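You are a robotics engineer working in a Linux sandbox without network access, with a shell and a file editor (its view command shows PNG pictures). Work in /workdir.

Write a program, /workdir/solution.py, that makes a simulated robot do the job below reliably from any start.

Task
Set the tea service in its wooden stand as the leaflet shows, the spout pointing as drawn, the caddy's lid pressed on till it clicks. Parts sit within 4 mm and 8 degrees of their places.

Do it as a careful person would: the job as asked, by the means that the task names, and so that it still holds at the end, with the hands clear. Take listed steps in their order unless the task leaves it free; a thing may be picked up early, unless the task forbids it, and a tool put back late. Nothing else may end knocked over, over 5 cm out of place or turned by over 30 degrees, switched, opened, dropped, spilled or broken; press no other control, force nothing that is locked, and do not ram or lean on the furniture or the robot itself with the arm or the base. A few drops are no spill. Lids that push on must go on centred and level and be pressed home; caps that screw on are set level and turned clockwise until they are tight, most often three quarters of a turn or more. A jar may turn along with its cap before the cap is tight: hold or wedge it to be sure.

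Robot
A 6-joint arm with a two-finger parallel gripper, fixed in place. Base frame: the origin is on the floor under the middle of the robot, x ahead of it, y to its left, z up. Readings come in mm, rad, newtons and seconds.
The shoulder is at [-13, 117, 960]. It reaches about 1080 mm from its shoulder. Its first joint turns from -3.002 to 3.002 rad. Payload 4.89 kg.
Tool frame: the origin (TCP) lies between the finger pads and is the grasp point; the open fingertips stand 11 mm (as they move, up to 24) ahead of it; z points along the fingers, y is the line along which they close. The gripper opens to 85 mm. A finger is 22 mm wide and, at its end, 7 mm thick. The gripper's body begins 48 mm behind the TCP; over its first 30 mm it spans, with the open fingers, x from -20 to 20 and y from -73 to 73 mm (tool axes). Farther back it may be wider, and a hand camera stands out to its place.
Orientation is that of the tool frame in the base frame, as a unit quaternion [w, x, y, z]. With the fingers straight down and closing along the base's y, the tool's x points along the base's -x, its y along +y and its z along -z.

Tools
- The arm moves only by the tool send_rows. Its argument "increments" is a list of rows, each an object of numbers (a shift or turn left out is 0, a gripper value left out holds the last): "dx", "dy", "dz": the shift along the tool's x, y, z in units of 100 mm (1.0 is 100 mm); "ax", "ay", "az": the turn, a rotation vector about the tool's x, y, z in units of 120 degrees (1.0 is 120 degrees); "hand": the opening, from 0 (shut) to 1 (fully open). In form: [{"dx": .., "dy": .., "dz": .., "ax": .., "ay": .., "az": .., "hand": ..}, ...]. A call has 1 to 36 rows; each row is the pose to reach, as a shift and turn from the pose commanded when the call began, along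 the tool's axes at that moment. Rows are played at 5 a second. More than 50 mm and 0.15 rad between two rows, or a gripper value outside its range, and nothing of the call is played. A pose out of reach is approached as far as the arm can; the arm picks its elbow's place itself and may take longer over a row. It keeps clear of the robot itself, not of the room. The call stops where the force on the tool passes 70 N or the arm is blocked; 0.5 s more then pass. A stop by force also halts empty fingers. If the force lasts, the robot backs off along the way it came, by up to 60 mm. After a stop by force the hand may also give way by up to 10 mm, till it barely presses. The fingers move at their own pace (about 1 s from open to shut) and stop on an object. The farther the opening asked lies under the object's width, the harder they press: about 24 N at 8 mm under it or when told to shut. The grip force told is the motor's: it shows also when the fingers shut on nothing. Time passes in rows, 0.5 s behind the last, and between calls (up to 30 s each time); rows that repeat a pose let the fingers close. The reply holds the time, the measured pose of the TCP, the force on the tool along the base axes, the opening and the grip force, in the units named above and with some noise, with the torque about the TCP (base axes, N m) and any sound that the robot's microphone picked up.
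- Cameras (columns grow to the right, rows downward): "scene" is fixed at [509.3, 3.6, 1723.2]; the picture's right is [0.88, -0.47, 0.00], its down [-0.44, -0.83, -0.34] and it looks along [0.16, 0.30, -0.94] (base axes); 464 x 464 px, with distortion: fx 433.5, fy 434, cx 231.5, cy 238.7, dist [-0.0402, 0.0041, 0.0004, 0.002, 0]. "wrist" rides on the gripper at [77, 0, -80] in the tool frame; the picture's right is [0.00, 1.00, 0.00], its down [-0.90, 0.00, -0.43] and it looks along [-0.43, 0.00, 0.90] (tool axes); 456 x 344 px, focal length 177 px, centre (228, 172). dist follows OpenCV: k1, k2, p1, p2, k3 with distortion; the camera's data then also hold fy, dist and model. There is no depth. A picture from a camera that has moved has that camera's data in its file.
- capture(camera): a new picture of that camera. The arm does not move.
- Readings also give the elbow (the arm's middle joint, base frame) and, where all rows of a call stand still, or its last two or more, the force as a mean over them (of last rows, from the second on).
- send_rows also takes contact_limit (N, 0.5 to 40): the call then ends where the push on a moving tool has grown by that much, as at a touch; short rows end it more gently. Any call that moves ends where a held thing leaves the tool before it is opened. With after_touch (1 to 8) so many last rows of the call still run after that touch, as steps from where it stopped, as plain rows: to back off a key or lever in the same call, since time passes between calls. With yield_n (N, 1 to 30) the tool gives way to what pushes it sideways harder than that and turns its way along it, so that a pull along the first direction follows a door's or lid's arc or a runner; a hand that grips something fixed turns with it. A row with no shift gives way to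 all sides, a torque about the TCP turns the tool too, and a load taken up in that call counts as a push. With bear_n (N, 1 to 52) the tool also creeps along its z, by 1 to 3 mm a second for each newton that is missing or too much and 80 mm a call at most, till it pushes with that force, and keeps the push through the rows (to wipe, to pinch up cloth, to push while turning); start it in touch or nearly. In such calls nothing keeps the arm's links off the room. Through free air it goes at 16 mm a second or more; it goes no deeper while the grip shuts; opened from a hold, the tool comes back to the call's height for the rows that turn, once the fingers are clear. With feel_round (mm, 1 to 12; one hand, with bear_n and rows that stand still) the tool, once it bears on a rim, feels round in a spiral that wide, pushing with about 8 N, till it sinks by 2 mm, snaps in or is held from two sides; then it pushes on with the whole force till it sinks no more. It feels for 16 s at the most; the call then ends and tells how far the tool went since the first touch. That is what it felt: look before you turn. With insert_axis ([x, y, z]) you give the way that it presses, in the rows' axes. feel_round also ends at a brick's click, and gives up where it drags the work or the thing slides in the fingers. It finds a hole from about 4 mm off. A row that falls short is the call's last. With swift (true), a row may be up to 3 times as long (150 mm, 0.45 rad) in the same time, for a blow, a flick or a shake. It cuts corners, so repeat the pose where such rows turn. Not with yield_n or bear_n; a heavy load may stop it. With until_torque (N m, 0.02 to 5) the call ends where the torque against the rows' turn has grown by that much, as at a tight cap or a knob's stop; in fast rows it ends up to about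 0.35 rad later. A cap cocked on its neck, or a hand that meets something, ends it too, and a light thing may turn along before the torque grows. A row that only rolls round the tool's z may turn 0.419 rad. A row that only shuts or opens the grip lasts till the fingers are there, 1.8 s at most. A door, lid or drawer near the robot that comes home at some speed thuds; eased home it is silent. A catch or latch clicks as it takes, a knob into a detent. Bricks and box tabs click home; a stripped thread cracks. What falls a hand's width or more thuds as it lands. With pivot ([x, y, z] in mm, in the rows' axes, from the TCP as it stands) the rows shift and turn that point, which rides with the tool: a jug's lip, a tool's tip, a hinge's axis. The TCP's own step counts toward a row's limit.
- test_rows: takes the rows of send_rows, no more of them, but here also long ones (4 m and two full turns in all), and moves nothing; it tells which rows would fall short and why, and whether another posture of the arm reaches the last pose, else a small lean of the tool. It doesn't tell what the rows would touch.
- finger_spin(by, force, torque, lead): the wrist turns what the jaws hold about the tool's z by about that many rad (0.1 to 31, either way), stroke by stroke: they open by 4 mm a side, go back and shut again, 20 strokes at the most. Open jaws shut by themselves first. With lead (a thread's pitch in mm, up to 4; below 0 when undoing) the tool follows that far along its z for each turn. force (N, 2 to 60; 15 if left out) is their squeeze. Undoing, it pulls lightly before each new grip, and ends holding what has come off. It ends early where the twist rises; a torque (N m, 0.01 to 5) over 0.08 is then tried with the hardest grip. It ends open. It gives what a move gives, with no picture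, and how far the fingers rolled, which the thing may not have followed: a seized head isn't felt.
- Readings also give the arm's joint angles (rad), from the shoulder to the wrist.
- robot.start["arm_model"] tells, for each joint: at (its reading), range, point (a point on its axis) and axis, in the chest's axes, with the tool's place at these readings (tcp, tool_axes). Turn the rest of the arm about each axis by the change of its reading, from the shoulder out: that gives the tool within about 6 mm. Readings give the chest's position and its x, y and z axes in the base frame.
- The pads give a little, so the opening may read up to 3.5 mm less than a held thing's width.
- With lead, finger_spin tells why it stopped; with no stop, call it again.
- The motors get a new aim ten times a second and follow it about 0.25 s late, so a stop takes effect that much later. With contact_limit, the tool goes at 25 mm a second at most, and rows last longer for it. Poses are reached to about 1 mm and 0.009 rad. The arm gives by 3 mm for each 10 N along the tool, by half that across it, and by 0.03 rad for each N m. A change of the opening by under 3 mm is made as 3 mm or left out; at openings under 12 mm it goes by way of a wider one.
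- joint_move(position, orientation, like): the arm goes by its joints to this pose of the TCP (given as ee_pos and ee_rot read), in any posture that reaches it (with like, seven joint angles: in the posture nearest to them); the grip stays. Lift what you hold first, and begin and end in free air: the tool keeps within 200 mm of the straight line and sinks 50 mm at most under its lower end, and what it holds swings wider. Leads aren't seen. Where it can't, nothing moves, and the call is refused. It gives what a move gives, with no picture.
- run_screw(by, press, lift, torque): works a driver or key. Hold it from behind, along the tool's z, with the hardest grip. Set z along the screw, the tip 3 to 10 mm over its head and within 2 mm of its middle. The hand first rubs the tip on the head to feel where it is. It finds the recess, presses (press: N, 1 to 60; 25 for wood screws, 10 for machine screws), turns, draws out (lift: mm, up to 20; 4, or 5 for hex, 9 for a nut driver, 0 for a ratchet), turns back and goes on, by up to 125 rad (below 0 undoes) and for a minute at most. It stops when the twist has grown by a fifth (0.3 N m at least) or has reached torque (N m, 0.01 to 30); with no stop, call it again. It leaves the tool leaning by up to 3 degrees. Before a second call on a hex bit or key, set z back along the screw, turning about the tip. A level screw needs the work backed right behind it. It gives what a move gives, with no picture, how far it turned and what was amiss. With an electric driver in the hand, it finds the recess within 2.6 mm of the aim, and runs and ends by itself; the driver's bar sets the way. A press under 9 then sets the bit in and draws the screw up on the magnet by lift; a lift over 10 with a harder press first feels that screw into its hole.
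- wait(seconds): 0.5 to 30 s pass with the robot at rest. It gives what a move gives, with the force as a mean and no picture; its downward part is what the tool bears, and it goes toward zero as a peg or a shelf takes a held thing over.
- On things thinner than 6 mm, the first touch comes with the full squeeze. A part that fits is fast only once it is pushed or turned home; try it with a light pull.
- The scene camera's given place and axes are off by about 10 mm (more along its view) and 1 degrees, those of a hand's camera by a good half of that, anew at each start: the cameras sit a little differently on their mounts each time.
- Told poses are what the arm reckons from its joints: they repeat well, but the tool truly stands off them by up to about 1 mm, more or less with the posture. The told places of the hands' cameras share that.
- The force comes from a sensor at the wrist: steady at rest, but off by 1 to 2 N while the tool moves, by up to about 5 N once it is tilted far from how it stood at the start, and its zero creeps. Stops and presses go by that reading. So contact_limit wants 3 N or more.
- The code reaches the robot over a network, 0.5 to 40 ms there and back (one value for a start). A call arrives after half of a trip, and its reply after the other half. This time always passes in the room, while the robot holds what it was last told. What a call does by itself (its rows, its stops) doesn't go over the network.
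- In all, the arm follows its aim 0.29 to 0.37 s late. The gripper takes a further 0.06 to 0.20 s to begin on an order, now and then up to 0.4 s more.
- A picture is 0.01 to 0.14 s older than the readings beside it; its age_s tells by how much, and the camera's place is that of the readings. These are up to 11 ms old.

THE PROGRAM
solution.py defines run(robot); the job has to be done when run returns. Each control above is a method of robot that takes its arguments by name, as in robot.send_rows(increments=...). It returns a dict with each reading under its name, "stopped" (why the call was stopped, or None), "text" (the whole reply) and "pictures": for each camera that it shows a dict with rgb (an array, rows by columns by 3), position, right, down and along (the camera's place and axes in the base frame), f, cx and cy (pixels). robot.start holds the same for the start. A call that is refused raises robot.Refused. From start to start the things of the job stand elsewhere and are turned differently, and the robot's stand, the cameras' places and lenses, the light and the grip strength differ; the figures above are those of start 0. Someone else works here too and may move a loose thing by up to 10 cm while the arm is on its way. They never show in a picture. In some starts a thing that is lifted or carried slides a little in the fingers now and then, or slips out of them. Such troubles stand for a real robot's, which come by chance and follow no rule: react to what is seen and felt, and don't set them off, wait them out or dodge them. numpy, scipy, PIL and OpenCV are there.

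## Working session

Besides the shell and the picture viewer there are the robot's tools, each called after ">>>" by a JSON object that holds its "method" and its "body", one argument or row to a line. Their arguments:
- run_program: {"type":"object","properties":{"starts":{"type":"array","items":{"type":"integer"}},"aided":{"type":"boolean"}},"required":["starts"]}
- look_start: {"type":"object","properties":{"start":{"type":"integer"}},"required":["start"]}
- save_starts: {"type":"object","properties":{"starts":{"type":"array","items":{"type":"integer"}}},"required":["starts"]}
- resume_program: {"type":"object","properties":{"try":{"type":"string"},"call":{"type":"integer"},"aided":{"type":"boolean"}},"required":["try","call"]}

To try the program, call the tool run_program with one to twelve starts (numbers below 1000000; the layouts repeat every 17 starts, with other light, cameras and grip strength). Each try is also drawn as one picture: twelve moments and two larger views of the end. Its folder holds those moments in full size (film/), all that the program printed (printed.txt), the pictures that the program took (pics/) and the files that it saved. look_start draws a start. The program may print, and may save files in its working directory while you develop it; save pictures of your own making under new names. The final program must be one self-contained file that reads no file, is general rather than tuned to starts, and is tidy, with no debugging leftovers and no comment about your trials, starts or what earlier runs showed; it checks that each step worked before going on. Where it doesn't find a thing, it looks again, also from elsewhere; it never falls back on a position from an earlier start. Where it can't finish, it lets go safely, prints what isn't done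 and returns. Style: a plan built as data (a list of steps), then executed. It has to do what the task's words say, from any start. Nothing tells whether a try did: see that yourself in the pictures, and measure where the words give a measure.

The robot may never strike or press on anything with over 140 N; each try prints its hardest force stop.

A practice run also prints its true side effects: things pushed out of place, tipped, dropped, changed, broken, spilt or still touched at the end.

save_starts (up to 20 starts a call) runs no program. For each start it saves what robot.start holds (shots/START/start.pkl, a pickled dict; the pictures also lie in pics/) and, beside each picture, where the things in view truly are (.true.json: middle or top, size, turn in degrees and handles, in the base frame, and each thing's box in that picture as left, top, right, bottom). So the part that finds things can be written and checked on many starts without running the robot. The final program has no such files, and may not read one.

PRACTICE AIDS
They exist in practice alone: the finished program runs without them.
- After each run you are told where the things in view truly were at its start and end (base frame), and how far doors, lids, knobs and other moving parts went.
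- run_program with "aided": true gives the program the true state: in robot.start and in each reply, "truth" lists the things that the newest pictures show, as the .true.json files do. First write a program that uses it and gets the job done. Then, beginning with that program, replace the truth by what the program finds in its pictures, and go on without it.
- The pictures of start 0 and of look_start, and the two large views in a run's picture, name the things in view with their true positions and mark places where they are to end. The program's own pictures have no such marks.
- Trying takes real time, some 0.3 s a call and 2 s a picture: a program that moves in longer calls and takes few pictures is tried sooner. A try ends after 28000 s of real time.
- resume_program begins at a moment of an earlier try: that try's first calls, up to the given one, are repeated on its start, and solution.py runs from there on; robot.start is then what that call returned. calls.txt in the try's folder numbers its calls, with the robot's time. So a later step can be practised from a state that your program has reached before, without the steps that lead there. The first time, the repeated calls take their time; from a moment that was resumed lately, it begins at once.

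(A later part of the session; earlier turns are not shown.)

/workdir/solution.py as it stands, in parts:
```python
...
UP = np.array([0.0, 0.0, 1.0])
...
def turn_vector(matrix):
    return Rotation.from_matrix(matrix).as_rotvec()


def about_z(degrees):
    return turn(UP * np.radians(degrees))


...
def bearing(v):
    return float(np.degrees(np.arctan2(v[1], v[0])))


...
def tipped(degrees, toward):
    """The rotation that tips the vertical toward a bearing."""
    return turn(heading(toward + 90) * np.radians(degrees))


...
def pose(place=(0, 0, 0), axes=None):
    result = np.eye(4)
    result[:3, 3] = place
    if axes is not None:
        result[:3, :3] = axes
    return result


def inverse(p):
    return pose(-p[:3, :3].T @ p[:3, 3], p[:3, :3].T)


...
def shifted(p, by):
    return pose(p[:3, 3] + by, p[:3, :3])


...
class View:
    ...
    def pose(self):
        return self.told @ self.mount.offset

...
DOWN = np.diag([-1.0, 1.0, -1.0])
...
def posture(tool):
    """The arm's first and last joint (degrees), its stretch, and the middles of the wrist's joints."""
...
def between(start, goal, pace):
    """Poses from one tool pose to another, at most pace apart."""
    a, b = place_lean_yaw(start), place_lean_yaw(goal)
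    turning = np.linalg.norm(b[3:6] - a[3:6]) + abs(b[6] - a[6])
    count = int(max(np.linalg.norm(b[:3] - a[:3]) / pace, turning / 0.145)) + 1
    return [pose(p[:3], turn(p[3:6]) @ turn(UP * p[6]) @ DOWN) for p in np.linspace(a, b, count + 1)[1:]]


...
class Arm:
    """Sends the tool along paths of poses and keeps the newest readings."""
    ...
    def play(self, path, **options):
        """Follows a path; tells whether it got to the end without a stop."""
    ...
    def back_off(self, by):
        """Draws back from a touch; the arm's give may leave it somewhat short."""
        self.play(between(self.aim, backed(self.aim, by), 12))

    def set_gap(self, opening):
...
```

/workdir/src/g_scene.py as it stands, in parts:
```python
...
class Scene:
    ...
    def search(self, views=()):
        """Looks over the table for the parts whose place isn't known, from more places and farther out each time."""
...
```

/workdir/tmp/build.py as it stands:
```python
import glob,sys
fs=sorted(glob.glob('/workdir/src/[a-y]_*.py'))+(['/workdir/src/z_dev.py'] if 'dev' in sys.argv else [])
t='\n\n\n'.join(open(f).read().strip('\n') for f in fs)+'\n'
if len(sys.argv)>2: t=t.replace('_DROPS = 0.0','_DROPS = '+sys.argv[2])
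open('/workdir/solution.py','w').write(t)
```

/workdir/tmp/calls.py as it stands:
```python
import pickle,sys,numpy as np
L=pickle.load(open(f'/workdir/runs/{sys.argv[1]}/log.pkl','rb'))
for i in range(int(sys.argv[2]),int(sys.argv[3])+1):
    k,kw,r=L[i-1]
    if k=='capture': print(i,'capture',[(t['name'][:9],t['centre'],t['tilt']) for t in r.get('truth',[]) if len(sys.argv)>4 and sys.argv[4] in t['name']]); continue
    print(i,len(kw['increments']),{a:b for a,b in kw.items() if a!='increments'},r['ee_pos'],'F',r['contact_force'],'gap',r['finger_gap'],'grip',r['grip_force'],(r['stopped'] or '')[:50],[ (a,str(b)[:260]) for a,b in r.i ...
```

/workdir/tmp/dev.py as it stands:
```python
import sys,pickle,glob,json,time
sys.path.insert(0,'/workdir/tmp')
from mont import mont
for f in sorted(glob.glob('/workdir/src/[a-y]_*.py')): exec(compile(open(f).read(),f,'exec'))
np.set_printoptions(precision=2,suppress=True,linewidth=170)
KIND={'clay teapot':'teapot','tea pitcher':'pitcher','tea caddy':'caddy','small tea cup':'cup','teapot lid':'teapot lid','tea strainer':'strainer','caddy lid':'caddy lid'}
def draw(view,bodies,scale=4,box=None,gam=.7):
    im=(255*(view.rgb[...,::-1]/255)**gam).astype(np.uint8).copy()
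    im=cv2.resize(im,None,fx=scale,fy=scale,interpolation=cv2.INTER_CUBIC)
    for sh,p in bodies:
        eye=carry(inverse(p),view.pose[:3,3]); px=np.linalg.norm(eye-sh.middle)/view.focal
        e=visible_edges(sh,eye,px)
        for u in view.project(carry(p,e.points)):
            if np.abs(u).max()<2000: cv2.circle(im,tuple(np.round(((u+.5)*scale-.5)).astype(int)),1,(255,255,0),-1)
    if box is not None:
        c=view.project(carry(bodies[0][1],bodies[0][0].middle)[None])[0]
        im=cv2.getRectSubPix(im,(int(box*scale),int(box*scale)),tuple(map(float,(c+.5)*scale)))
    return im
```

```bash
cd /workdir; export OMP_NUM_THREADS=1 OPENBLAS_NUM_THREADS=1; grep -n -B4 -A3 "left the tool" runs/*/printed.txt | cut -c1-250 | head -50; grep -n "grasp pitch [3-9][0-9]" runs/*/printed.txt | cut -c1-170 | sort -t: -k3 | head -40
```

```text
runs/010_start7/printed.txt-108-   stand moved 0.5 [0.4 0.2 0. ] e0.76
runs/010_start7/printed.txt-109-#333   let go off seat [-0.3  0.2  1.7] gap 45.2
runs/010_start7/printed.txt-110-#339 t620 measure cup 4 True at [728.7 183.7 780.5] tilt 6 c0.95 e0.64 err [-0.3 -1.3  1.5] truetilt 0 SEAT [-0.3  2.6  1.2] yaw 0
runs/010_start7/printed.txt-111-   grasp pitch 0 pick lean 6 roll -26 str 558 crowd 1.5 | put lean 0 roll -27 cost 0.0 cpu 1.8
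runs/010_start7/printed.txt:112:!     #345 {} at [727.9, 183.7, 840.2] F [-0.1, 0.0, -0.9] gap 0.4 stopped in row 5: the held thing left the tool; the commanded pose is now the measured one 
runs/010_start7/printed.txt:113:cup 4: the arm was stopped on its way (stopped in row 5: the held thing left the tool; the commanded pose is now the measured one)
runs/010_start7/printed.txt-114-#345   let go off seat [ 0.2 -0.  32.9] gap 0.4
runs/010_start7/printed.txt-115-   stand moved 0.9 [ 0.8 -0.1  0. ] e0.72
runs/010_start7/printed.txt-116-#352 reviewed
--
runs/011_start111/printed.txt-57-#208   let go off seat [ 0.   0.6 -0.2] gap 45.5
runs/011_start111/printed.txt-58-#214 t418 measure cup 2 True at [846.4 174.7 778.9] tilt 5 c0.94 e0.71 err [-0.6 -0.3 -0.1] truetilt 0 SEAT [-0.3  0.7  0.1] yaw -0
runs/011_start111/printed.txt-59-#218 t425 measure cup 3 True at [509.  471.  756.3] tilt 88 c0.96 e0.77 err [0.  0.  0.3] truetilt 87 
runs/011_start111/printed.txt-60-   grasp pitch 36 pick lean 52 roll -145 str 452 crowd 1.6 | put lean 36 roll -124 cost 2.2 cpu 1.8
runs/011_start111/printed.txt:61:!     #224 {} at [484.5, 472.4, 885.7] F [0.6, -0.7, -1.0] gap 8.8 stopped in row 6: the held thing left the tool; the commanded pose is now the measured one {'heard': 'thud'}
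runs/011_start111/printed.txt:62:cup 3: the arm was stopped on its way (stopped in row 6: the held thing left the tool; the commanded pose is now the measured one)
runs/011_start111/printed.txt-63-#224   let go off seat [209.4 335.7 117.7] gap 8.8
runs/011_start111/printed.txt-64-   stand moved 1.0 [ 0.9 -0.2 -0. ] e0.82
runs/011_start111/printed.txt-65-#232 reviewed
--
runs/012_start128/printed.txt-3-   grasp pitch 0 pick lean 0 roll -81 str 746 crowd 1.4 | put lean 0 roll 79 cost 0.7 cpu 4.9
runs/012_start128/printed.txt-4-!     #30 {} at [778.4, 439.8, 801.2] F [-3.5, 0.5, 6.7] gap 64.0 PRACTICE DROP 
runs/012_start128/printed.txt-5-teapot: the arm was stopped on its way (PRACTICE DROP)
runs/012_start128/printed.txt-6-#30   let go off seat [291.8   1.3   5. ] gap 64.0
runs/012_start128/printed.txt:7:!     #31 {} at [778.7, 439.5, 841.6] F [-0.8, 0.0, -0.7] gap 0.0 stopped in row 4: the held thing left the tool; the commanded pose is now the measured one 
runs/012_start128/printed.txt-8-   stand moved 0.3 [0.3 0.1 0. ] e0.84
runs/012_start128/printed.txt-9-#38 reviewed
runs/012_start128/printed.txt-10-! #46 search cpu 7 missing [] mount [-2.8  2.2  1.5]
--
runs/012_start128/printed.txt-80-#266   let go off seat [ 0.4 -0.1  0.1] gap 44.8
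runs/012_start128/printed.txt-81-#272 t605 measure cup 2 True at [847.2 174.8 780.6] tilt 3 c0.90 e0.74 err [ 0.2 -0.2  1.6] truetilt 0 SEAT [-0.2  0.3  1.1] yaw -0
runs/012_start128/printed.txt-82-#276 t614 measure cup 3 True at [510.  471.1 757.2] tilt 88 c0.91 e0.78 err [1.  0.1 1.2] truetilt 87 
runs/012_start128/printed.txt-83-   grasp pitch 36 pick lean 52 roll -144 str 452 crowd 1.6 | put lean 36 roll -124 cost 2.8 cpu 2.2
runs/012_start128/printed.txt:84:!     #282 {} at [515.5, 452.8, 795.5] F [-0.8, -2.1, 1.1] gap 5.2 stopped in row 6: the held thing left the tool; the commanded pose is now the measured one 
runs/012_start128/printed.txt:85:cup 3: the arm was stopped on its way (stopped in row 6: the held thing left the tool; the commanded pose is now the measured one)
runs/012_start128/printed.txt-86-#282   let go off seat [190.6 304.5  21.4] gap 5.2
runs/012_start128/printed.txt-87-   stand moved 0.6 [ 0.5  0.1 -0. ] e0.83
runs/012_start128/printed.txt-88-#295 t654 measure caddy lid False at [826.2 328.  753.2] tilt 178 c-0.43 e0.81 err [ 57.2  12.  -71.8] truetilt 0 
runs/010_start11/printed.txt:68:   grasp pitch 36 pick lean 11 roll -13 str 346 crowd 1.6 | put lean 36 roll 108 cost 1.9 cpu 1.7
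runs/012_start122/printed.txt:3:   grasp pitch 36 pick lean 25 roll -23 str 771 crowd 1.5 | put lean 36 roll -71 cost 2.6 cpu 2.8
runs/009_start3/printed.txt:3:   grasp pitch 36 pick lean 27 roll -19 str 769 crowd 1.5 | put lean 36 roll -65 cost 2.6 cpu 0.7
runs/009_start4/printed.txt:3:   grasp pitch 36 pick lean 40 roll 38 str 798 crowd 1.5 | put lean 36 roll 96 cost 2.7 cpu 0.6
runs/009_start2/printed.txt:50:   grasp pitch 36 pick lean 50 roll -149 str 448 crowd 1.6 | put lean 36 roll -8 cost 1.8 cpu 1.3
runs/012_start120/printed.txt:141:   grasp pitch 36 pick lean 50 roll 88 str 432 crowd 1.6 | put lean 36 roll -31 cost 1.8 cpu 2.0
runs/010_start9/printed.txt:55:   grasp pitch 36 pick lean 51 roll -141 str 439 crowd 1.6 | put lean 36 roll -124 cost 2.2 cpu 2.3
runs/012_start128/printed.txt:83:   grasp pitch 36 pick lean 52 roll -144 str 452 crowd 1.6 | put lean 36 roll -124 cost 2.8 cpu 2.2
runs/011_start111/printed.txt:60:   grasp pitch 36 pick lean 52 roll -145 str 452 crowd 1.6 | put lean 36 roll -124 cost 2.2 cpu 1.8
runs/010_start12/printed.txt:48:   grasp pitch 48 pick lean 37 roll 41 str 561 crowd 1.7 | put lean 48 roll -59 cost 3.0 cpu 1.6
runs/010_start14/printed.txt:87:   grasp pitch 48 pick lean 37 roll 46 str 522 crowd 1.7 | put lean 48 roll 34 cost 2.9 cpu 2.0
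runs/010_start5/printed.txt:55:   grasp pitch 48 pick lean 37 roll 5 str 307 crowd 1.7 | put lean 48 roll 96 cost 3.1 cpu 0.8
runs/012_start128/printed.txt:92:   grasp pitch 48 pick lean 38 roll 156 str 697 crowd 4.5 | put lean 48 roll 66 cost 4.8 cpu 1.4
runs/010_start16/printed.txt:41:   grasp pitch 48 pick lean 38 roll 41 str 540 crowd 1.8 | put lean 48 roll -82 cost 3.1 cpu 1.3
runs/012_start135/printed.txt:117:   grasp pitch 48 pick lean 39 roll 17 str 516 crowd 3.4 | put lean 48 roll 155 cost 3.5 cpu 1.1
runs/012_start135/printed.txt:83:   grasp pitch 48 pick lean 39 roll 39 str 552 crowd 1.7 | put lean 48 roll -82 cost 3.1 cpu 1.3
runs/011_start116/printed.txt:69:   grasp pitch 48 pick lean 39 roll 46 str 529 crowd 1.7 | put lean 48 roll 34 cost 2.9 cpu 1.5
runs/012_start121/printed.txt:52:   grasp pitch 48 pick lean 40 roll -145 str 450 crowd 1.8 | put lean 48 roll -7 cost 3.0 cpu 1.5
runs/012_start133/printed.txt:57:   grasp pitch 48 pick lean 41 roll 46 str 531 crowd 1.9 | put lean 48 roll -56 cost 3.0 cpu 1.5
runs/012_start133/printed.txt:3:   grasp pitch 48 pick lean 51 roll 33 str 807 crowd 2.9 | put lean 48 roll 96 cost 4.6 cpu 1.1
runs/012_start120/printed.txt:228:   grasp pitch 60 pick lean 17 roll -67 str 774 crowd 2.6 | put lean 60 roll -13 cost 10.1 cpu 0.9
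runs/012_start133/printed.txt:85:   grasp pitch 60 pick lean 21 roll -65 str 515 crowd 2.5 | put lean 60 roll 144 cost 4.8 cpu 1.2
runs/010_start16/printed.txt:59:   grasp pitch 60 pick lean 27 roll -1 str 302 crowd 2.6 | put lean 60 roll 99 cost 4.5 cpu 0.5
runs/012_start135/printed.txt:134:   grasp pitch 60 pick lean 30 roll -1 str 305 crowd 16.7 | put lean 60 roll 99 cost 4.5 cpu 0.5
runs/011_start116/printed.txt:115:   grasp pitch 60 pick lean 63 roll -157 str 804 crowd 15.8 | put lean 60 roll 29 cost 10.1 cpu 0.5
```

```bash
cd /workdir; sed -n 216,228p runs/011_start111/calls.txt | cut -c1-250; ls runs/011_start111 runs/011_start111/pics | head -30; python tmp/calls.py 012_start128 277 284 cup; python tmp/calls.py 010_start7 340 347 cup
```

```text
216 421.3 s capture
217 424.8 s send_rows
218 424.8 s capture
219 432.0 s send_rows
220 432.0 s capture
221 434.9 s send_rows
222 436.7 s send_rows
223 437.5 s send_rows
224 439.7 s send_rows
225 441.2 s send_rows
226 446.9 s send_rows
227 448.3 s send_rows
228 448.3 s capture
runs/011_start111:
calls.txt
film
film.png
pics
printed.txt
solution.py

runs/011_start111/pics:
000_scene.json
000_scene.png
000_wrist.json
000_wrist.png
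002_wrist.json
002_wrist.png
005_wrist.json
005_wrist.png
007_wrist.json
007_wrist.png
010_wrist.json
010_wrist.png
012_wrist.json
012_wrist.png
015_wrist.json
015_wrist.png
017_wrist.json
017_wrist.png
020_wrist.json
020_wrist.png
022_wrist.json
277 23 {} [460.8, 474.9, 815.0] F [-2.1, -2.6, 1.3] gap 58.4 grip 0.0  []
278 capture [('small tea', [854.0, 525.0, 763.0], 0), ('small tea', [509.0, 471.0, 756.0], 87), ('small tea', [847.0, 175.0, 779.0], 0), ('small tea', [843.0, 108.0, 779.0], 0)]
279 11 {'contact_limit': 6} [484.9, 472.5, 765.8] F [-1.6, -2.2, 1.5] gap 58.4 grip 0.1  []
280 1 {} [484.8, 472.5, 765.9] F [-1.3, -2.3, 1.8] gap 45.6 grip 34.8  []
281 1 {} [484.8, 472.5, 765.9] F [-1.7, -2.4, 1.6] gap 45.6 grip 34.7  []
282 32 {} [515.5, 452.8, 795.5] F [-0.8, -2.1, 1.1] gap 5.2 grip 32.8 stopped in row 6: the held thing left the tool; th []
283 4 {} [497.2, 451.7, 837.0] F [-1.3, -1.5, -0.2] gap 5.2 grip 32.5  []
284 2 {} [497.3, 451.6, 867.1] F [-2.0, -1.5, 0.5] gap 72.0 grip 0.0  []
340 12 {} [725.5, 183.7, 863.2] F [0.3, 0.2, -1.1] gap 58.0 grip 0.0  []
341 capture [('small tea', [726.0, 321.0, 779.0], 0), ('small tea', [723.0, 388.0, 779.0], 0), ('small tea', [726.0, 252.0, 779.0], 0), ('small tea', [729.0, 185.0, 779.0], 0)]
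342 12 {'contact_limit': 6} [725.8, 183.8, 808.3] F [-0.8, -0.8, -1.2] gap 58.0 grip 0.0  []
343 1 {} [725.8, 183.7, 808.3] F [0.0, -0.4, -0.8] gap 45.2 grip 23.9  []
344 1 {} [725.8, 183.7, 808.3] F [-0.3, -0.5, -0.7] gap 45.2 grip 23.8  []
345 7 {} [727.9, 183.7, 840.2] F [-0.1, 0.0, -0.9] gap 0.4 grip 1.2 stopped in row 5: the held thing left the tool; th []
346 4 {} [727.8, 183.2, 885.2] F [-0.2, 0.3, -1.5] gap 0.0 grip 18.1  []
347 5 {} [688.9, 108.8, 930.8] F [0.7, -0.3, -1.0] gap 85.1 grip 0.0  []
```

```bash
cd /workdir; export OMP_NUM_THREADS=1 OPENBLAS_NUM_THREADS=1; cp solution.py tmp/fallback_final1.py; python tmp/build.py; cat >> solution.py <<'E'


def run(robot):
    arm = Arm(robot); arm.opening = 0
    start = arm.aim
    def show(tag):
        t = robot.capture(camera="wrist").get("truth", [])
        print(tag, arm.tool[:3, 3].round(1), arm.gap, arm.stopped, [(x["centre"], x["tilt"]) for x in t if "cup" in x["name"] and x["centre"][0] < 600])
    show("start")
    for rep in range(4):
        ok = arm.play(between(arm.aim, shifted(start, UP * 12), 1.5))
        show("lifted")
        if not ok:
            break
        arm.play(between(arm.aim, shifted(start, UP * 40), 6)); show("higher")
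        arm.play(between(arm.aim, start, 6)); arm.set_gap(58); arm.set_gap(0); show("regripped")
    arm.set_gap(60); arm.back_off(50); show("end")
E
```

```text
(no output)
```

>>> {"method": "resume_program", "body": {
  "try": "011_start111",
  "call": 223,
  "aided": true
}}

```text
start 111: the program ran to its end; ended at 481 s after 40 calls; force stops 0; side effects: none; picture: runs/014_start111/film.png
truly, at the start (base frame, mm): wooden tea stand middle [799.0, 212.0, 760.0], turned 87.0 degrees; clay teapot middle [780.0, 459.0, 771.0], turned -90.0 degrees; tea pitcher middle [621.0, 64.0, 775.0], turned -168.0 degrees; tea caddy middle [779.0, -14.0, 775.0], turned 88.0 degrees; small tea cup middle [854.0, 525.0, 763.0], turned -171.0 degrees; small tea cup middle [509.0, 471.0, 756.0], turned -92.0 degrees; small tea cup middle [618.0, 348.0, 763.0], turned -90.0 degrees; small tea cup middle [629.0, -34.0, 763.0], turned -50.0 degrees; teapot lid middle [551.0, 156.0, 758.0], turned 122.0 degrees; tea strainer middle [600.0, 280.0, 758.0], turned -90.0 degrees; caddy lid middle [666.0, 157.0, 753.0], turned 83.0 degrees
truly, at the end (base frame, mm): wooden tea stand middle [799.0, 212.0, 760.0], turned 87.0 degrees; clay teapot middle [762.0, 148.0, 787.0], turned 86.0 degrees; tea pitcher middle [765.0, 251.0, 791.0], turned -145.0 degrees; tea caddy middle [769.0, 317.0, 791.0], turned 137.0 degrees; small tea cup middle [854.0, 525.0, 763.0], turned -171.0 degrees; small tea cup middle [511.0, 471.0, 756.0], turned -93.0 degrees; small tea cup middle [847.0, 175.0, 779.0], turned -93.0 degrees; small tea cup middle [843.0, 107.0, 779.0], turned -39.0 degrees; teapot lid middle [762.0, 147.0, 820.0], turned 118.0 degrees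; tea strainer middle [765.0, 251.0, 817.0], turned -92.0 degrees; caddy lid middle [769.0, 317.0, 824.0], turned 99.0 degrees; tea things board middle [700.0, 230.0, 739.0], turned -90.0 degrees
start [484.3 472.3 763.9] 45.5 None [([510.0, 472.0, 756.0], 86)]
lifted [484.4 472.3 775. ] 45.5 None [([510.0, 472.0, 767.0], 86)]
higher [483.8 472.8 803.3] 45.5 None [([509.0, 472.0, 795.0], 86)]
regripped [484.1 472.5 764. ] 45.5 None [([510.0, 472.0, 756.0], 86)]
lifted [484.1 472.6 775.9] 45.5 None [([510.0, 472.0, 768.0], 86)]
higher [484.2 472.6 803.6] 45.5 None [([510.0, 472.0, 796.0], 86)]
regripped [484.4 472.3 764.2] 45.5 None [([510.0, 471.0, 756.0], 86)]
lifted [484.4 472.1 775.2] 45.5 None [([510.0, 471.0, 767.0], 86)]
higher [484.4 472.2 803.4] 45.5 None [([510.0, 471.0, 795.0], 86)]
regripped [484.5 472.2 764.2] 45.5 None [([510.0, 471.0, 756.0], 86)]
lifted [484.5 472.1 775.5] 45.5 None [([511.0, 471.0, 767.0], 86)]
higher [484.2 472.4 803.6] 45.5 None [([510.0, 472.0, 795.0], 86)]
regripped [484.8 472.1 764.2] 45.5 None [([511.0, 471.0, 756.0], 86)]
end [462.5 474.9 808.5] 60.3 None [([511.0, 471.0, 756.0], 86)]
```

```bash
cd /workdir; export OMP_NUM_THREADS=1 OPENBLAS_NUM_THREADS=1; python tmp/build.py; cat >> solution.py <<'E'


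def run(robot):
    arm = Arm(robot); arm.opening = 0
    start = arm.aim
    def show(tag):
        t = robot.capture(camera="wrist").get("truth", [])
        print(tag, arm.tool[:3, 3].round(1), arm.gap, arm.stopped, [(x["centre"], x["tilt"]) for x in t if "cup" in x["name"] and x["centre"][0] < 600])
    for height, pace in ((20, 24), (40, 12), (40, 24), (40, 45), (80, 6), (80, 12), (130, 6), (130, 24)):
        ok = arm.play(between(arm.aim, shifted(start, UP * height), pace))
        show(f"lifted {height} {pace}")
        if not ok:
            break
        arm.play(between(arm.aim, start, 8)); arm.set_gap(58); arm.set_gap(0)
    arm.set_gap(60); arm.back_off(50); show("end")
E
```

```text
(no output)
```

>>> {"method": "resume_program", "body": {
  "try": "011_start111",
  "call": 223,
  "aided": true
}}

```text
start 111: the program ran to its end; ended at 471 s after 29 calls; force stops 0; side effects: none; picture: runs/015_start111/film.png
truly, at the start (base frame, mm): wooden tea stand middle [799.0, 212.0, 760.0], turned 87.0 degrees; clay teapot middle [780.0, 459.0, 771.0], turned -90.0 degrees; tea pitcher middle [621.0, 64.0, 775.0], turned -168.0 degrees; tea caddy middle [779.0, -14.0, 775.0], turned 88.0 degrees; small tea cup middle [854.0, 525.0, 763.0], turned -171.0 degrees; small tea cup middle [509.0, 471.0, 756.0], turned -92.0 degrees; small tea cup middle [618.0, 348.0, 763.0], turned -90.0 degrees; small tea cup middle [629.0, -34.0, 763.0], turned -50.0 degrees; teapot lid middle [551.0, 156.0, 758.0], turned 122.0 degrees; tea strainer middle [600.0, 280.0, 758.0], turned -90.0 degrees; caddy lid middle [666.0, 157.0, 753.0], turned 83.0 degrees
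truly, at the end (base frame, mm): wooden tea stand middle [799.0, 212.0, 760.0], turned 87.0 degrees; clay teapot middle [762.0, 148.0, 787.0], turned 86.0 degrees; tea pitcher middle [765.0, 251.0, 791.0], turned -145.0 degrees; tea caddy middle [769.0, 317.0, 791.0], turned 137.0 degrees; small tea cup middle [854.0, 525.0, 763.0], turned -171.0 degrees; small tea cup middle [253.0, -67.0, 21.0], turned -176.0 degrees; small tea cup middle [847.0, 175.0, 779.0], turned -93.0 degrees; small tea cup middle [843.0, 107.0, 779.0], turned -39.0 degrees; teapot lid middle [762.0, 147.0, 820.0], turned 118.0 degrees; tea strainer middle [765.0, 251.0, 817.0], turned -92.0 degrees; caddy lid middle [769.0, 317.0, 824.0], turned 99.0 degrees; tea things board middle [700.0, 230.0, 739.0], turned -90.0 degrees
lifted 20 24 [484.5 472.4 783.7] 45.5 None [([510.0, 472.0, 776.0], 86)]
lifted 40 12 [484.4 472.3 803.5] 45.5 None [([510.0, 471.0, 796.0], 86)]
lifted 40 24 [484.  472.2 803.3] 45.5 None [([510.0, 472.0, 796.0], 86)]
lifted 40 45 [484.2 472.  803.4] 45.5 None [([510.0, 471.0, 795.0], 86)]
lifted 80 6 [483.6 472.2 831.4] 2.1 stopped in row 12: the held thing left the tool; the commanded pose is now the measured one [([426.0, 514.0, 445.0], 97)]
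end [462.  474.6 876.4] 60.1 None [([253.0, -67.0, 21.0], 86)]
```

```bash
cd /workdir; export OMP_NUM_THREADS=1 OPENBLAS_NUM_THREADS=1
python - <<'E'
import re,glob,numpy as np,collections
D=collections.defaultdict(list)
for f in glob.glob('/workdir/runs/01[012]_*/printed.txt'):
    for l in open(f):
        m=re.search(r'measure (.*?)(?: \d)? (True|False) at .*? tilt (\d+) c(\S+) e(\S+) err \[(.*?)\] truetilt (\d+)(.*)',l)
        if m:
            e=np.linalg.norm(np.array(m.group(6).split(),float))
            good=e<4 and abs(int(m.group(3))-int(m.group(7)))<15
            D[m.group(1),good,'SEAT' in m.group(8)].append((float(m.group(4)),float(m.group(5))))
for k in sorted(D):
    a=np.array(D[k]); print(k,len(a),'colour',np.percentile(a[:,0],[0,10,50,100]).round(2),'edges',np.percentile(a[:,1],[0,10,50,100]).round(2))
E
```

```text
('caddy', np.False_, False) 11 colour [-0.98 -0.76  0.04  0.07] edges [0.23 0.27 0.79 0.81]
('caddy', True, False) 24 colour [0.39 0.47 0.54 0.6 ] edges [0.65 0.71 0.79 0.83]
('caddy', True, True) 22 colour [0.36 0.43 0.51 0.58] edges [0.67 0.69 0.76 0.81]
('caddy lid', np.False_, False) 30 colour [-0.59 -0.53 -0.14  0.  ] edges [0.   0.   0.67 0.84]
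('caddy lid', True, False) 22 colour [0.81 0.86 0.9  0.95] edges [0.68 0.73 0.77 0.81]
('caddy lid', True, True) 40 colour [0.69 0.73 0.76 0.89] edges [0.71 0.75 0.79 0.83]
('cup', np.False_, False) 2 colour [-0.53 -0.52 -0.46 -0.4 ] edges [0.33 0.33 0.34 0.35]
('cup', np.False_, True) 2 colour [0.28 0.3  0.36 0.45] edges [0.5  0.5  0.52 0.54]
('cup', True, False) 139 colour [0.44 0.8  0.9  0.98] edges [0.62 0.69 0.75 0.81]
('cup', True, True) 90 colour [0.88 0.9  0.94 0.98] edges [0.62 0.66 0.76 0.81]
('pitcher', np.False_, False) 34 colour [-0.17  0.67  0.7   0.79] edges [0.28 0.5  0.53 0.57]
('pitcher', np.False_, True) 26 colour [0.58 0.58 0.59 0.63] edges [0.57 0.57 0.59 0.6 ]
('pitcher', True, False) 25 colour [0.72 0.81 0.89 0.95] edges [0.67 0.69 0.74 0.78]
('pitcher', True, True) 24 colour [0.86 0.87 0.92 0.95] edges [0.71 0.76 0.78 0.83]
('strainer', np.False_, False) 6 colour [-0.33 -0.19  0.12  0.21] edges [0.28 0.3  0.34 0.38]
('strainer', True, False) 25 colour [0.11 0.75 0.89 0.94] edges [0.67 0.67 0.73 0.78]
('strainer', True, True) 20 colour [0.22 0.27 0.36 0.52] edges [0.7  0.72 0.76 0.81]
('teapot', np.False_, False) 3 colour [0.01 0.01 0.03 0.19] edges [0.42 0.43 0.45 0.45]
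('teapot', np.False_, True) 3 colour [0.66 0.66 0.66 0.68] edges [0.55 0.55 0.56 0.58]
('teapot', True, False) 62 colour [0.77 0.8  0.88 0.92] edges [0.71 0.74 0.78 0.8 ]
('teapot', True, True) 23 colour [0.61 0.68 0.7  0.76] edges [0.66 0.7  0.73 0.78]
('teapot lid', np.False_, False) 47 colour [-0.97  0.93  0.96  0.99] edges [0.2  0.69 0.75 0.78]
('teapot lid', True, False) 25 colour [0.72 0.97 0.98 0.99] edges [0.73 0.74 0.77 0.81]
('teapot lid', True, True) 19 colour [0.21 0.24 0.3  0.33] edges [0.67 0.68 0.72 0.77]
```

```bash
cd /workdir; export OMP_NUM_THREADS=1 OPENBLAS_NUM_THREADS=1; for s in 121 128 135; do echo == $s; grep -B1 "no grip" runs/012_start$s/printed.txt | grep measure | cut -c1-150 | awk '!s[$4$5]++'; done; grep -A1 "measure teapot lid True" runs/012_start122/printed.txt | grep measure | sed -n '1,6p' | cut -c1-170; ls tmp/cache; cat tmp/hd.py | head -40
```

```text
== 121
#243 t533 measure cup 3 True at [662.8 283.  764.3] tilt 85 c0.96 e0.73 err [ 0.8  0.  -0.7] truetilt 85 
== 128
#402 t884 measure cup 4 True at [898.8 488.1 757.4] tilt 86 c0.91 e0.76 err [0.8 0.1 1.4] truetilt 85 
#524 t1096 measure caddy True at [769.3 316.1 804. ] tilt 179 c0.04 e0.78 err [ 0.3  0.1 13. ] truetilt 0 
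== 135
#586 t1164 measure cup 4 True at [559.1 110.  756.4] tilt 85 c0.88 e0.76 err [-0.9 -0.   0.4] truetilt 85 
#43 t119 measure teapot lid True at [619.4 200.5 757.7] tilt 0 c0.99 e0.78 err [-0.6 -0.5 -0.3] truetilt 0 
#108 t244 measure teapot lid True at [755.3 270.4 789.7] tilt 3 c0.72 e0.76 err [-0.7 -0.6 -0.3] truetilt 0 
#779 t2347 measure teapot lid True at [786.7 345.3 809.8] tilt 177 c0.80 e0.63 err [ -0.3  -0.7 -10.2] truetilt 0 
009_start4.pkl
010_start14.pkl
010_start5.pkl
010_start6.pkl
010_start7.pkl
010_start9.pkl
h_009_start1.pkl
h_009_start2.pkl
h_009_start3.pkl
h_009_start4.pkl
h_010_start10.pkl
h_010_start11.pkl
h_010_start12.pkl
h_010_start13.pkl
h_010_start14.pkl
h_010_start15.pkl
h_010_start16.pkl
h_010_start5.pkl
h_010_start6.pkl
h_010_start7.pkl
h_010_start8.pkl
h_010_start9.pkl
exec(open('/workdir/tmp/dev.py').read())
def truepose(kind,t,toward=0):
    R=tipped(t['tilt'],toward)@about_z(t['yaw'])
    return pose(np.array(t['centre'])-R@SHAPES[kind].middle,R)
def sets(pat='*'):
    for f in sorted(glob.glob(f'/workdir/tmp/cache/h_{pat}.pkl')):
        D=pickle.load(open(f,'rb')); m=Mount(); m.error,m.cast=D['error'],D['cast']; D['m']=m
        D['ground']=[Body(TRAY,D['tray']),Body(STAND,D['stand'])]; yield D
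def vw(D,s): return View(s['pic'],D['m'],s['tool'],s['gap'])
def others(D,truth,t): return D['ground']+[Body(SHAPES[KIND[u['name']]],truepose(KIND[u['name']],u)) for u in truth if u['name'] in KIND and u['centre']!=t['centre'] and u['tilt']<3]
def held(D,h):
    t=min([t for t in h['truth'] if t['name'] in KIND],key=lambda t:np.linalg.norm(t['centre']-h['tool'][:3,3])); return t,KIND[t['name']]
```

View /workdir/runs/012_start121/film.png

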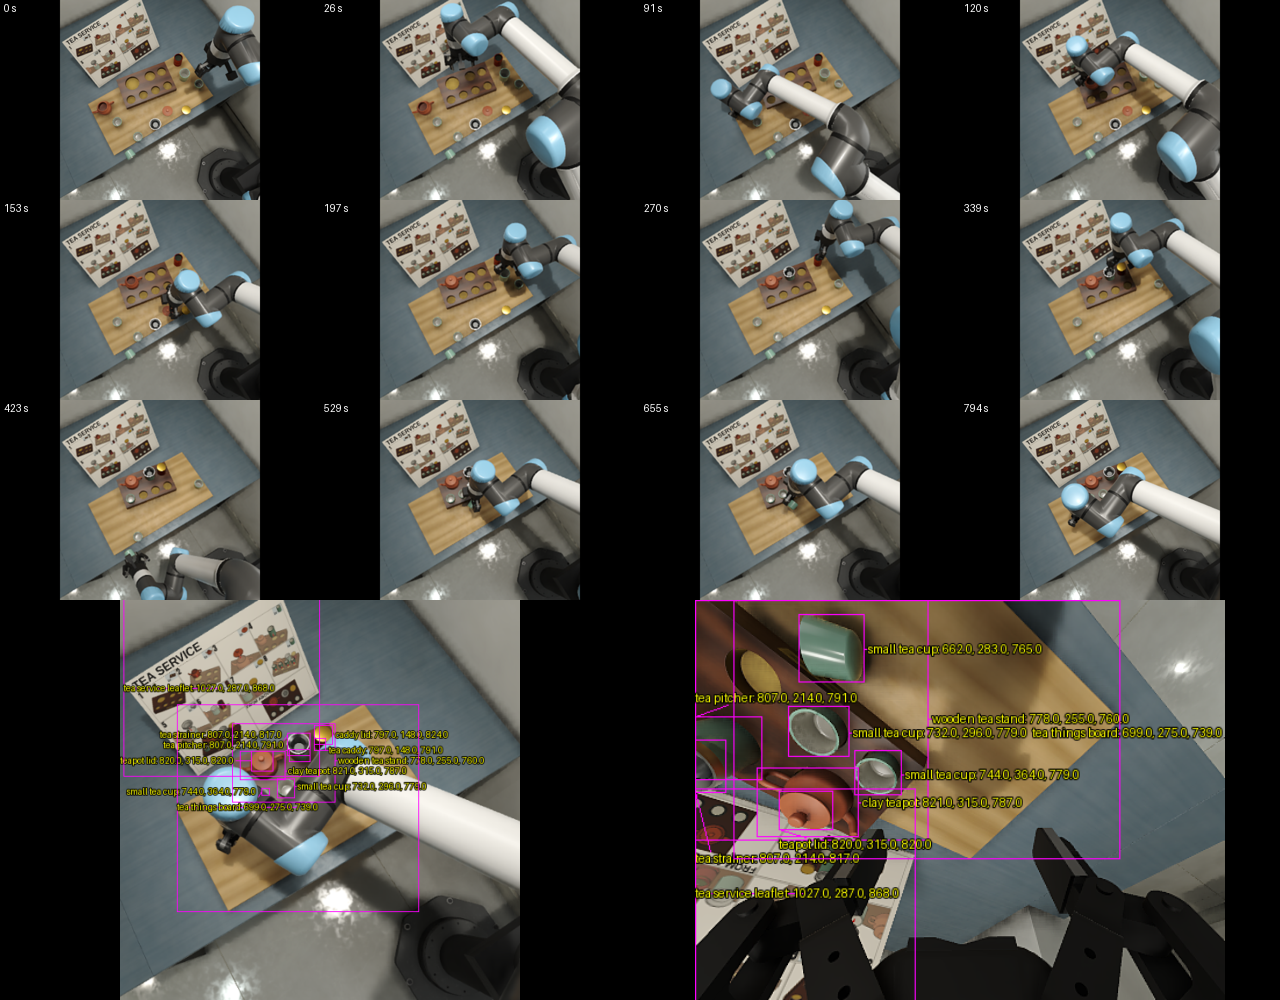

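```bash
cd /workdir; export OMP_NUM_THREADS=1 OPENBLAS_NUM_THREADS=1; python tmp/build.py; cat >> solution.py <<'E'


def run(robot):
    print([(j.get("range")) for j in robot.start["arm_model"]["joints"]] if "joints" in robot.start["arm_model"] else robot.start["arm_model"])
    arm = Arm(robot)
    for x, y in ((559, 110), (480, 110), (420, 250)):
        for lean in (20, 30, 40, 50, 60):
            for roll in (0, 90):
                out = bearing([x - 60, y])
                goal = pose((x, y, 830), tipped(-lean, out) @ about_z(out + roll) @ DOWN)
                step = inverse(arm.aim) @ goal
                values = [*step[:3, 3] / 100, *turn_vector(step[:3, :3]) / np.radians(120)]
                r = robot.test_rows(increments=[dict(zip(("dx", "dy", "dz", "ax", "ay", "az"), map(float, values)))])
                print(x, y, lean, roll, round(posture(goal).stretch), r["text"][:150].replace("\n", " "))
E
```

```text
(no output)
```

>>> {"method": "resume_program", "body": {
  "try": "011_start111",
  "call": 1,
  "aided": true
}}

```text
start 111: the program ran to its end; ended at 3 s after 30 calls; force stops 0; side effects: none; picture: runs/016_start111/film.png
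truly, at the start (base frame, mm): wooden tea stand middle [799.0, 212.0, 760.0], turned 87.0 degrees; clay teapot middle [780.0, 459.0, 771.0], turned -90.0 degrees; tea pitcher middle [621.0, 64.0, 775.0], turned -168.0 degrees; tea caddy middle [779.0, -14.0, 775.0], turned 88.0 degrees; small tea cup middle [854.0, 525.0, 763.0], turned -171.0 degrees; small tea cup middle [509.0, 471.0, 756.0], turned -92.0 degrees; small tea cup middle [618.0, 348.0, 763.0], turned -90.0 degrees; small tea cup middle [629.0, -34.0, 763.0], turned -50.0 degrees; teapot lid middle [551.0, 156.0, 758.0], turned 122.0 degrees; tea strainer middle [600.0, 280.0, 758.0], turned -90.0 degrees; caddy lid middle [666.0, 157.0, 753.0], turned 83.0 degrees
truly, at the end (base frame, mm): wooden tea stand middle [799.0, 212.0, 760.0], turned 87.0 degrees; clay teapot middle [780.0, 459.0, 771.0], turned -90.0 degrees; tea pitcher middle [621.0, 64.0, 775.0], turned -168.0 degrees; tea caddy middle [779.0, -14.0, 775.0], turned 88.0 degrees; small tea cup middle [854.0, 525.0, 763.0], turned -171.0 degrees; small tea cup middle [509.0, 471.0, 756.0], turned -92.0 degrees; small tea cup middle [618.0, 348.0, 763.0], turned -90.0 degrees; small tea cup middle [629.0, -34.0, 763.0], turned -50.0 degrees; teapot lid middle [551.0, 156.0, 758.0], turned 122.0 degrees; tea strainer middle [600.0, 280.0, 758.0], turned -90.0 degrees; caddy lid middle [666.0, 157.0, 753.0], turned 83.0 degrees; tea things board middle [700.0, 230.0, 739.0], turned -90.0 degrees
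6], [-3.05433, 3.05433]], 'point': [[60.0, 0.0, 0.0], [-29.6, 105.0, 0.0], [-29.6, 105.0, 0.0], [-10.2, -50.7, 416.1], [283.7, 200.1, 350.1], [201.2, 296.7, 350.1], [277.3, 361.6, 250.1]], 'axis': [[0.0, 0.0, 1.0], [-0.6492, 0.7606, 0.0], [0.0, 0.0, 0.0], [-0.6492, 0.7606, 0.0], [0.6492, -0.7606, 0.0], [-0.7606, -0.6492, -0.0002], [0.0005, -0.0002, -1.0]], 'slides': [False, False, False, False, False, False, False], 'tcp': [277.4, 361.6, 108.0], 'tool_axes': [[-1.0, -0.0009, -0.0005], [-0.0009, 1.0, -0.0002], [0.0005, -0.0002, -1.0]]}
559 110 20 0 319 every row is in reach
559 110 20 90 319 every row is in reach
559 110 30 0 280 every row is in reach
559 110 30 90 280 every row is in reach
559 110 40 0 250 every row is in reach
559 110 40 90 250 every row is in reach
559 110 50 0 234 every row is in reach
559 110 50 90 234 every row is in reach
559 110 60 0 235 every row is in reach
559 110 60 90 235 every row is in reach
480 110 20 0 239 every row is in reach
480 110 20 90 239 every row is in reach
480 110 30 0 197 every row is in reach
480 110 30 90 197 every row is in reach
480 110 40 0 164 every row is in reach
480 110 40 90 164 every row is in reach
480 110 50 0 146 would fall short: row 1 (row 1: the arm would meet the robot's body; short by 4.0 mm and 0.017 rad; no clear posture reaches the last pose from here; 
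480 110 50 90 146 would fall short: row 1 (row 1: the arm would meet the robot's body; short by 4.0 mm and 0.017 rad; no clear posture reaches the last pose from here; 
480 110 60 0 152 would fall short: row 1 (row 1: the arm would meet the robot's body; short by 24.0 mm and 0.087 rad; no clear posture reaches the last pose from here;
480 110 60 90 152 would fall short: row 1 (row 1: the arm would meet the robot's body; short by 27.0 mm and 0.157 rad; no clear posture reaches the last pose from here;
420 250 20 0 244 every row is in reach
420 250 20 90 244 every row is in reach
420 250 30 0 202 every row is in reach
420 250 30 90 202 every row is in reach
420 250 40 0 169 every row is in reach
420 250 40 90 169 every row is in reach
420 250 50 0 151 every row is in reach
420 250 50 90 151 every row is in reach
420 250 60 0 156 would fall short: row 1 (row 1: the arm would meet the robot's body; short by 22.0 mm and 0.087 rad; no clear posture reaches the last pose from here;
420 250 60 90 156 would fall short: row 1 (row 1: the arm would meet the robot's body; short by 23.0 mm and 0.157 rad; no clear posture reaches the last pose from here;
```

```bash
cd /workdir; grep -h "SLID\|UNSURE" runs/00[89]_*/printed.txt runs/01[01]_*/printed.txt /dev/null | cut -c1-150 | head -40; grep -c "in hand" runs/00[89]_*/printed.txt runs/01[01]_*/printed.txt | tr '\n' ' ' | sed 's/runs.//g; s/.printed.txt//g'; grep -l SLID runs/*/printed.txt | tr '\n' ' '
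```

```text
! SLID #183   in hand gap 44.4 moved [-0.1 -0.  -2.5] turn [-0.1  0.1  0. ] c0.66 e0.78 err [ 0.1  0.6 -0.8] truetilt 1
! SLID #32   in hand gap 70.8 moved [ 2.1 -0.  -1. ] turn [-0.  -0.7  0.5] c0.89 e0.73 err [-1.   1.9  1.9] truetilt 0
! SLID #190   in hand gap 58.0 moved [ 0.  -0.1  4.3] turn [-0.  -0.1 -0. ] c0.25 e0.74 err [-0.  -0.2  0.7] truetilt 0
! SLID #31   in hand gap 71.3 moved [ 1.6  0.  -1.3] turn [-0.1 -1.2 -0.2] c0.89 e0.75 err [-0.6 -0.3  1.4] truetilt 0
! UNSURE #188   in hand gap 44.3 moved [-3.5  0.  -1.8] turn [-0.   2.8  0. ] c0.60 e0.52 err [-0.2  0.2 -7.8] truetilt 0
! SLID #255   in hand gap 45.5 moved [ 1.3  0.  -1.6] turn [-0.2  8.5  0.7] c0.77 e0.65 err [-1.5 -1.1  0.7] truetilt 7
! SLID #308   in hand gap 45.5 moved [ 2.5 -0.   2.9] turn [-0.1 10.5  0.3] c0.84 e0.74 err [ 0.  -1.1 -0.4] truetilt 9
! SLID #329   in hand gap 45.2 moved [0.5 0.  9.5] turn [-0.  -0.1 -0. ] c0.81 e0.69 err [-0.6 -0.9  1.9] truetilt 2
! SLID #32   in hand gap 71.6 moved [ 1.5 -0.1 -2.3] turn [-0.  -0.4 -0.1] c0.88 e0.78 err [-0.2  1.4  2.2] truetilt 0
! UNSURE #215   in hand gap 45.6 moved [ 0.4 -0.  -0. ] turn [ 0.   6.  -0.2] c0.71 e0.57 err [ 1.3  0.4 -0.8] truetilt 9
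! UNSURE #219   in hand gap 45.6 moved [-0.6 -0.   0.1] turn [ 0.   5.  -0.1] c0.72 e0.53 err [ 1.5  0.  -0.2] truetilt 9
! UNSURE #225   in hand gap 45.6 moved [-0. -0.  0.] turn [ 0.   6.  -0.2] c0.71 e0.54 err [ 1.6  0.3 -0.8] truetilt 8
! SLID #246   in hand gap 44.8 moved [-0.9 -0.  -2. ] turn [-0.   1.5  0.3] c0.86 e0.74 err [ 0.8  0.5 -0.7] truetilt 1
! SLID #355   in hand gap 70.0 moved [ 3.9 -0.   2.9] turn [-0.1  3.3 -1.9] c0.71 e0.69 err [-0.  -0.2  2.9] truetilt 1
008_start0:0 009_start1:10 009_start2:10 009_start3:11 009_start4:10 010_start10:10 010_start11:11 010_start12:10 010_start13:10 010_start14:9 010_start15:11 010_start16:10 010_start5:11 010_start6:10 010_start7:15 010_start8:10 010_start9:15 011_start108:10 011_start109:10 011_start111:9 011_start116:12 runs/009_start3/printed.txt runs/010_start11/printed.txt runs/010_start14/printed.txt runs/010_start5/printed.txt runs/010_start7/printed.txt runs/010_start9/printed.txt runs/011_start116/printed.txt runs/012_start128/printed.txt runs/012_start133/printed.txt runs/012_start135/printed.txt 
```

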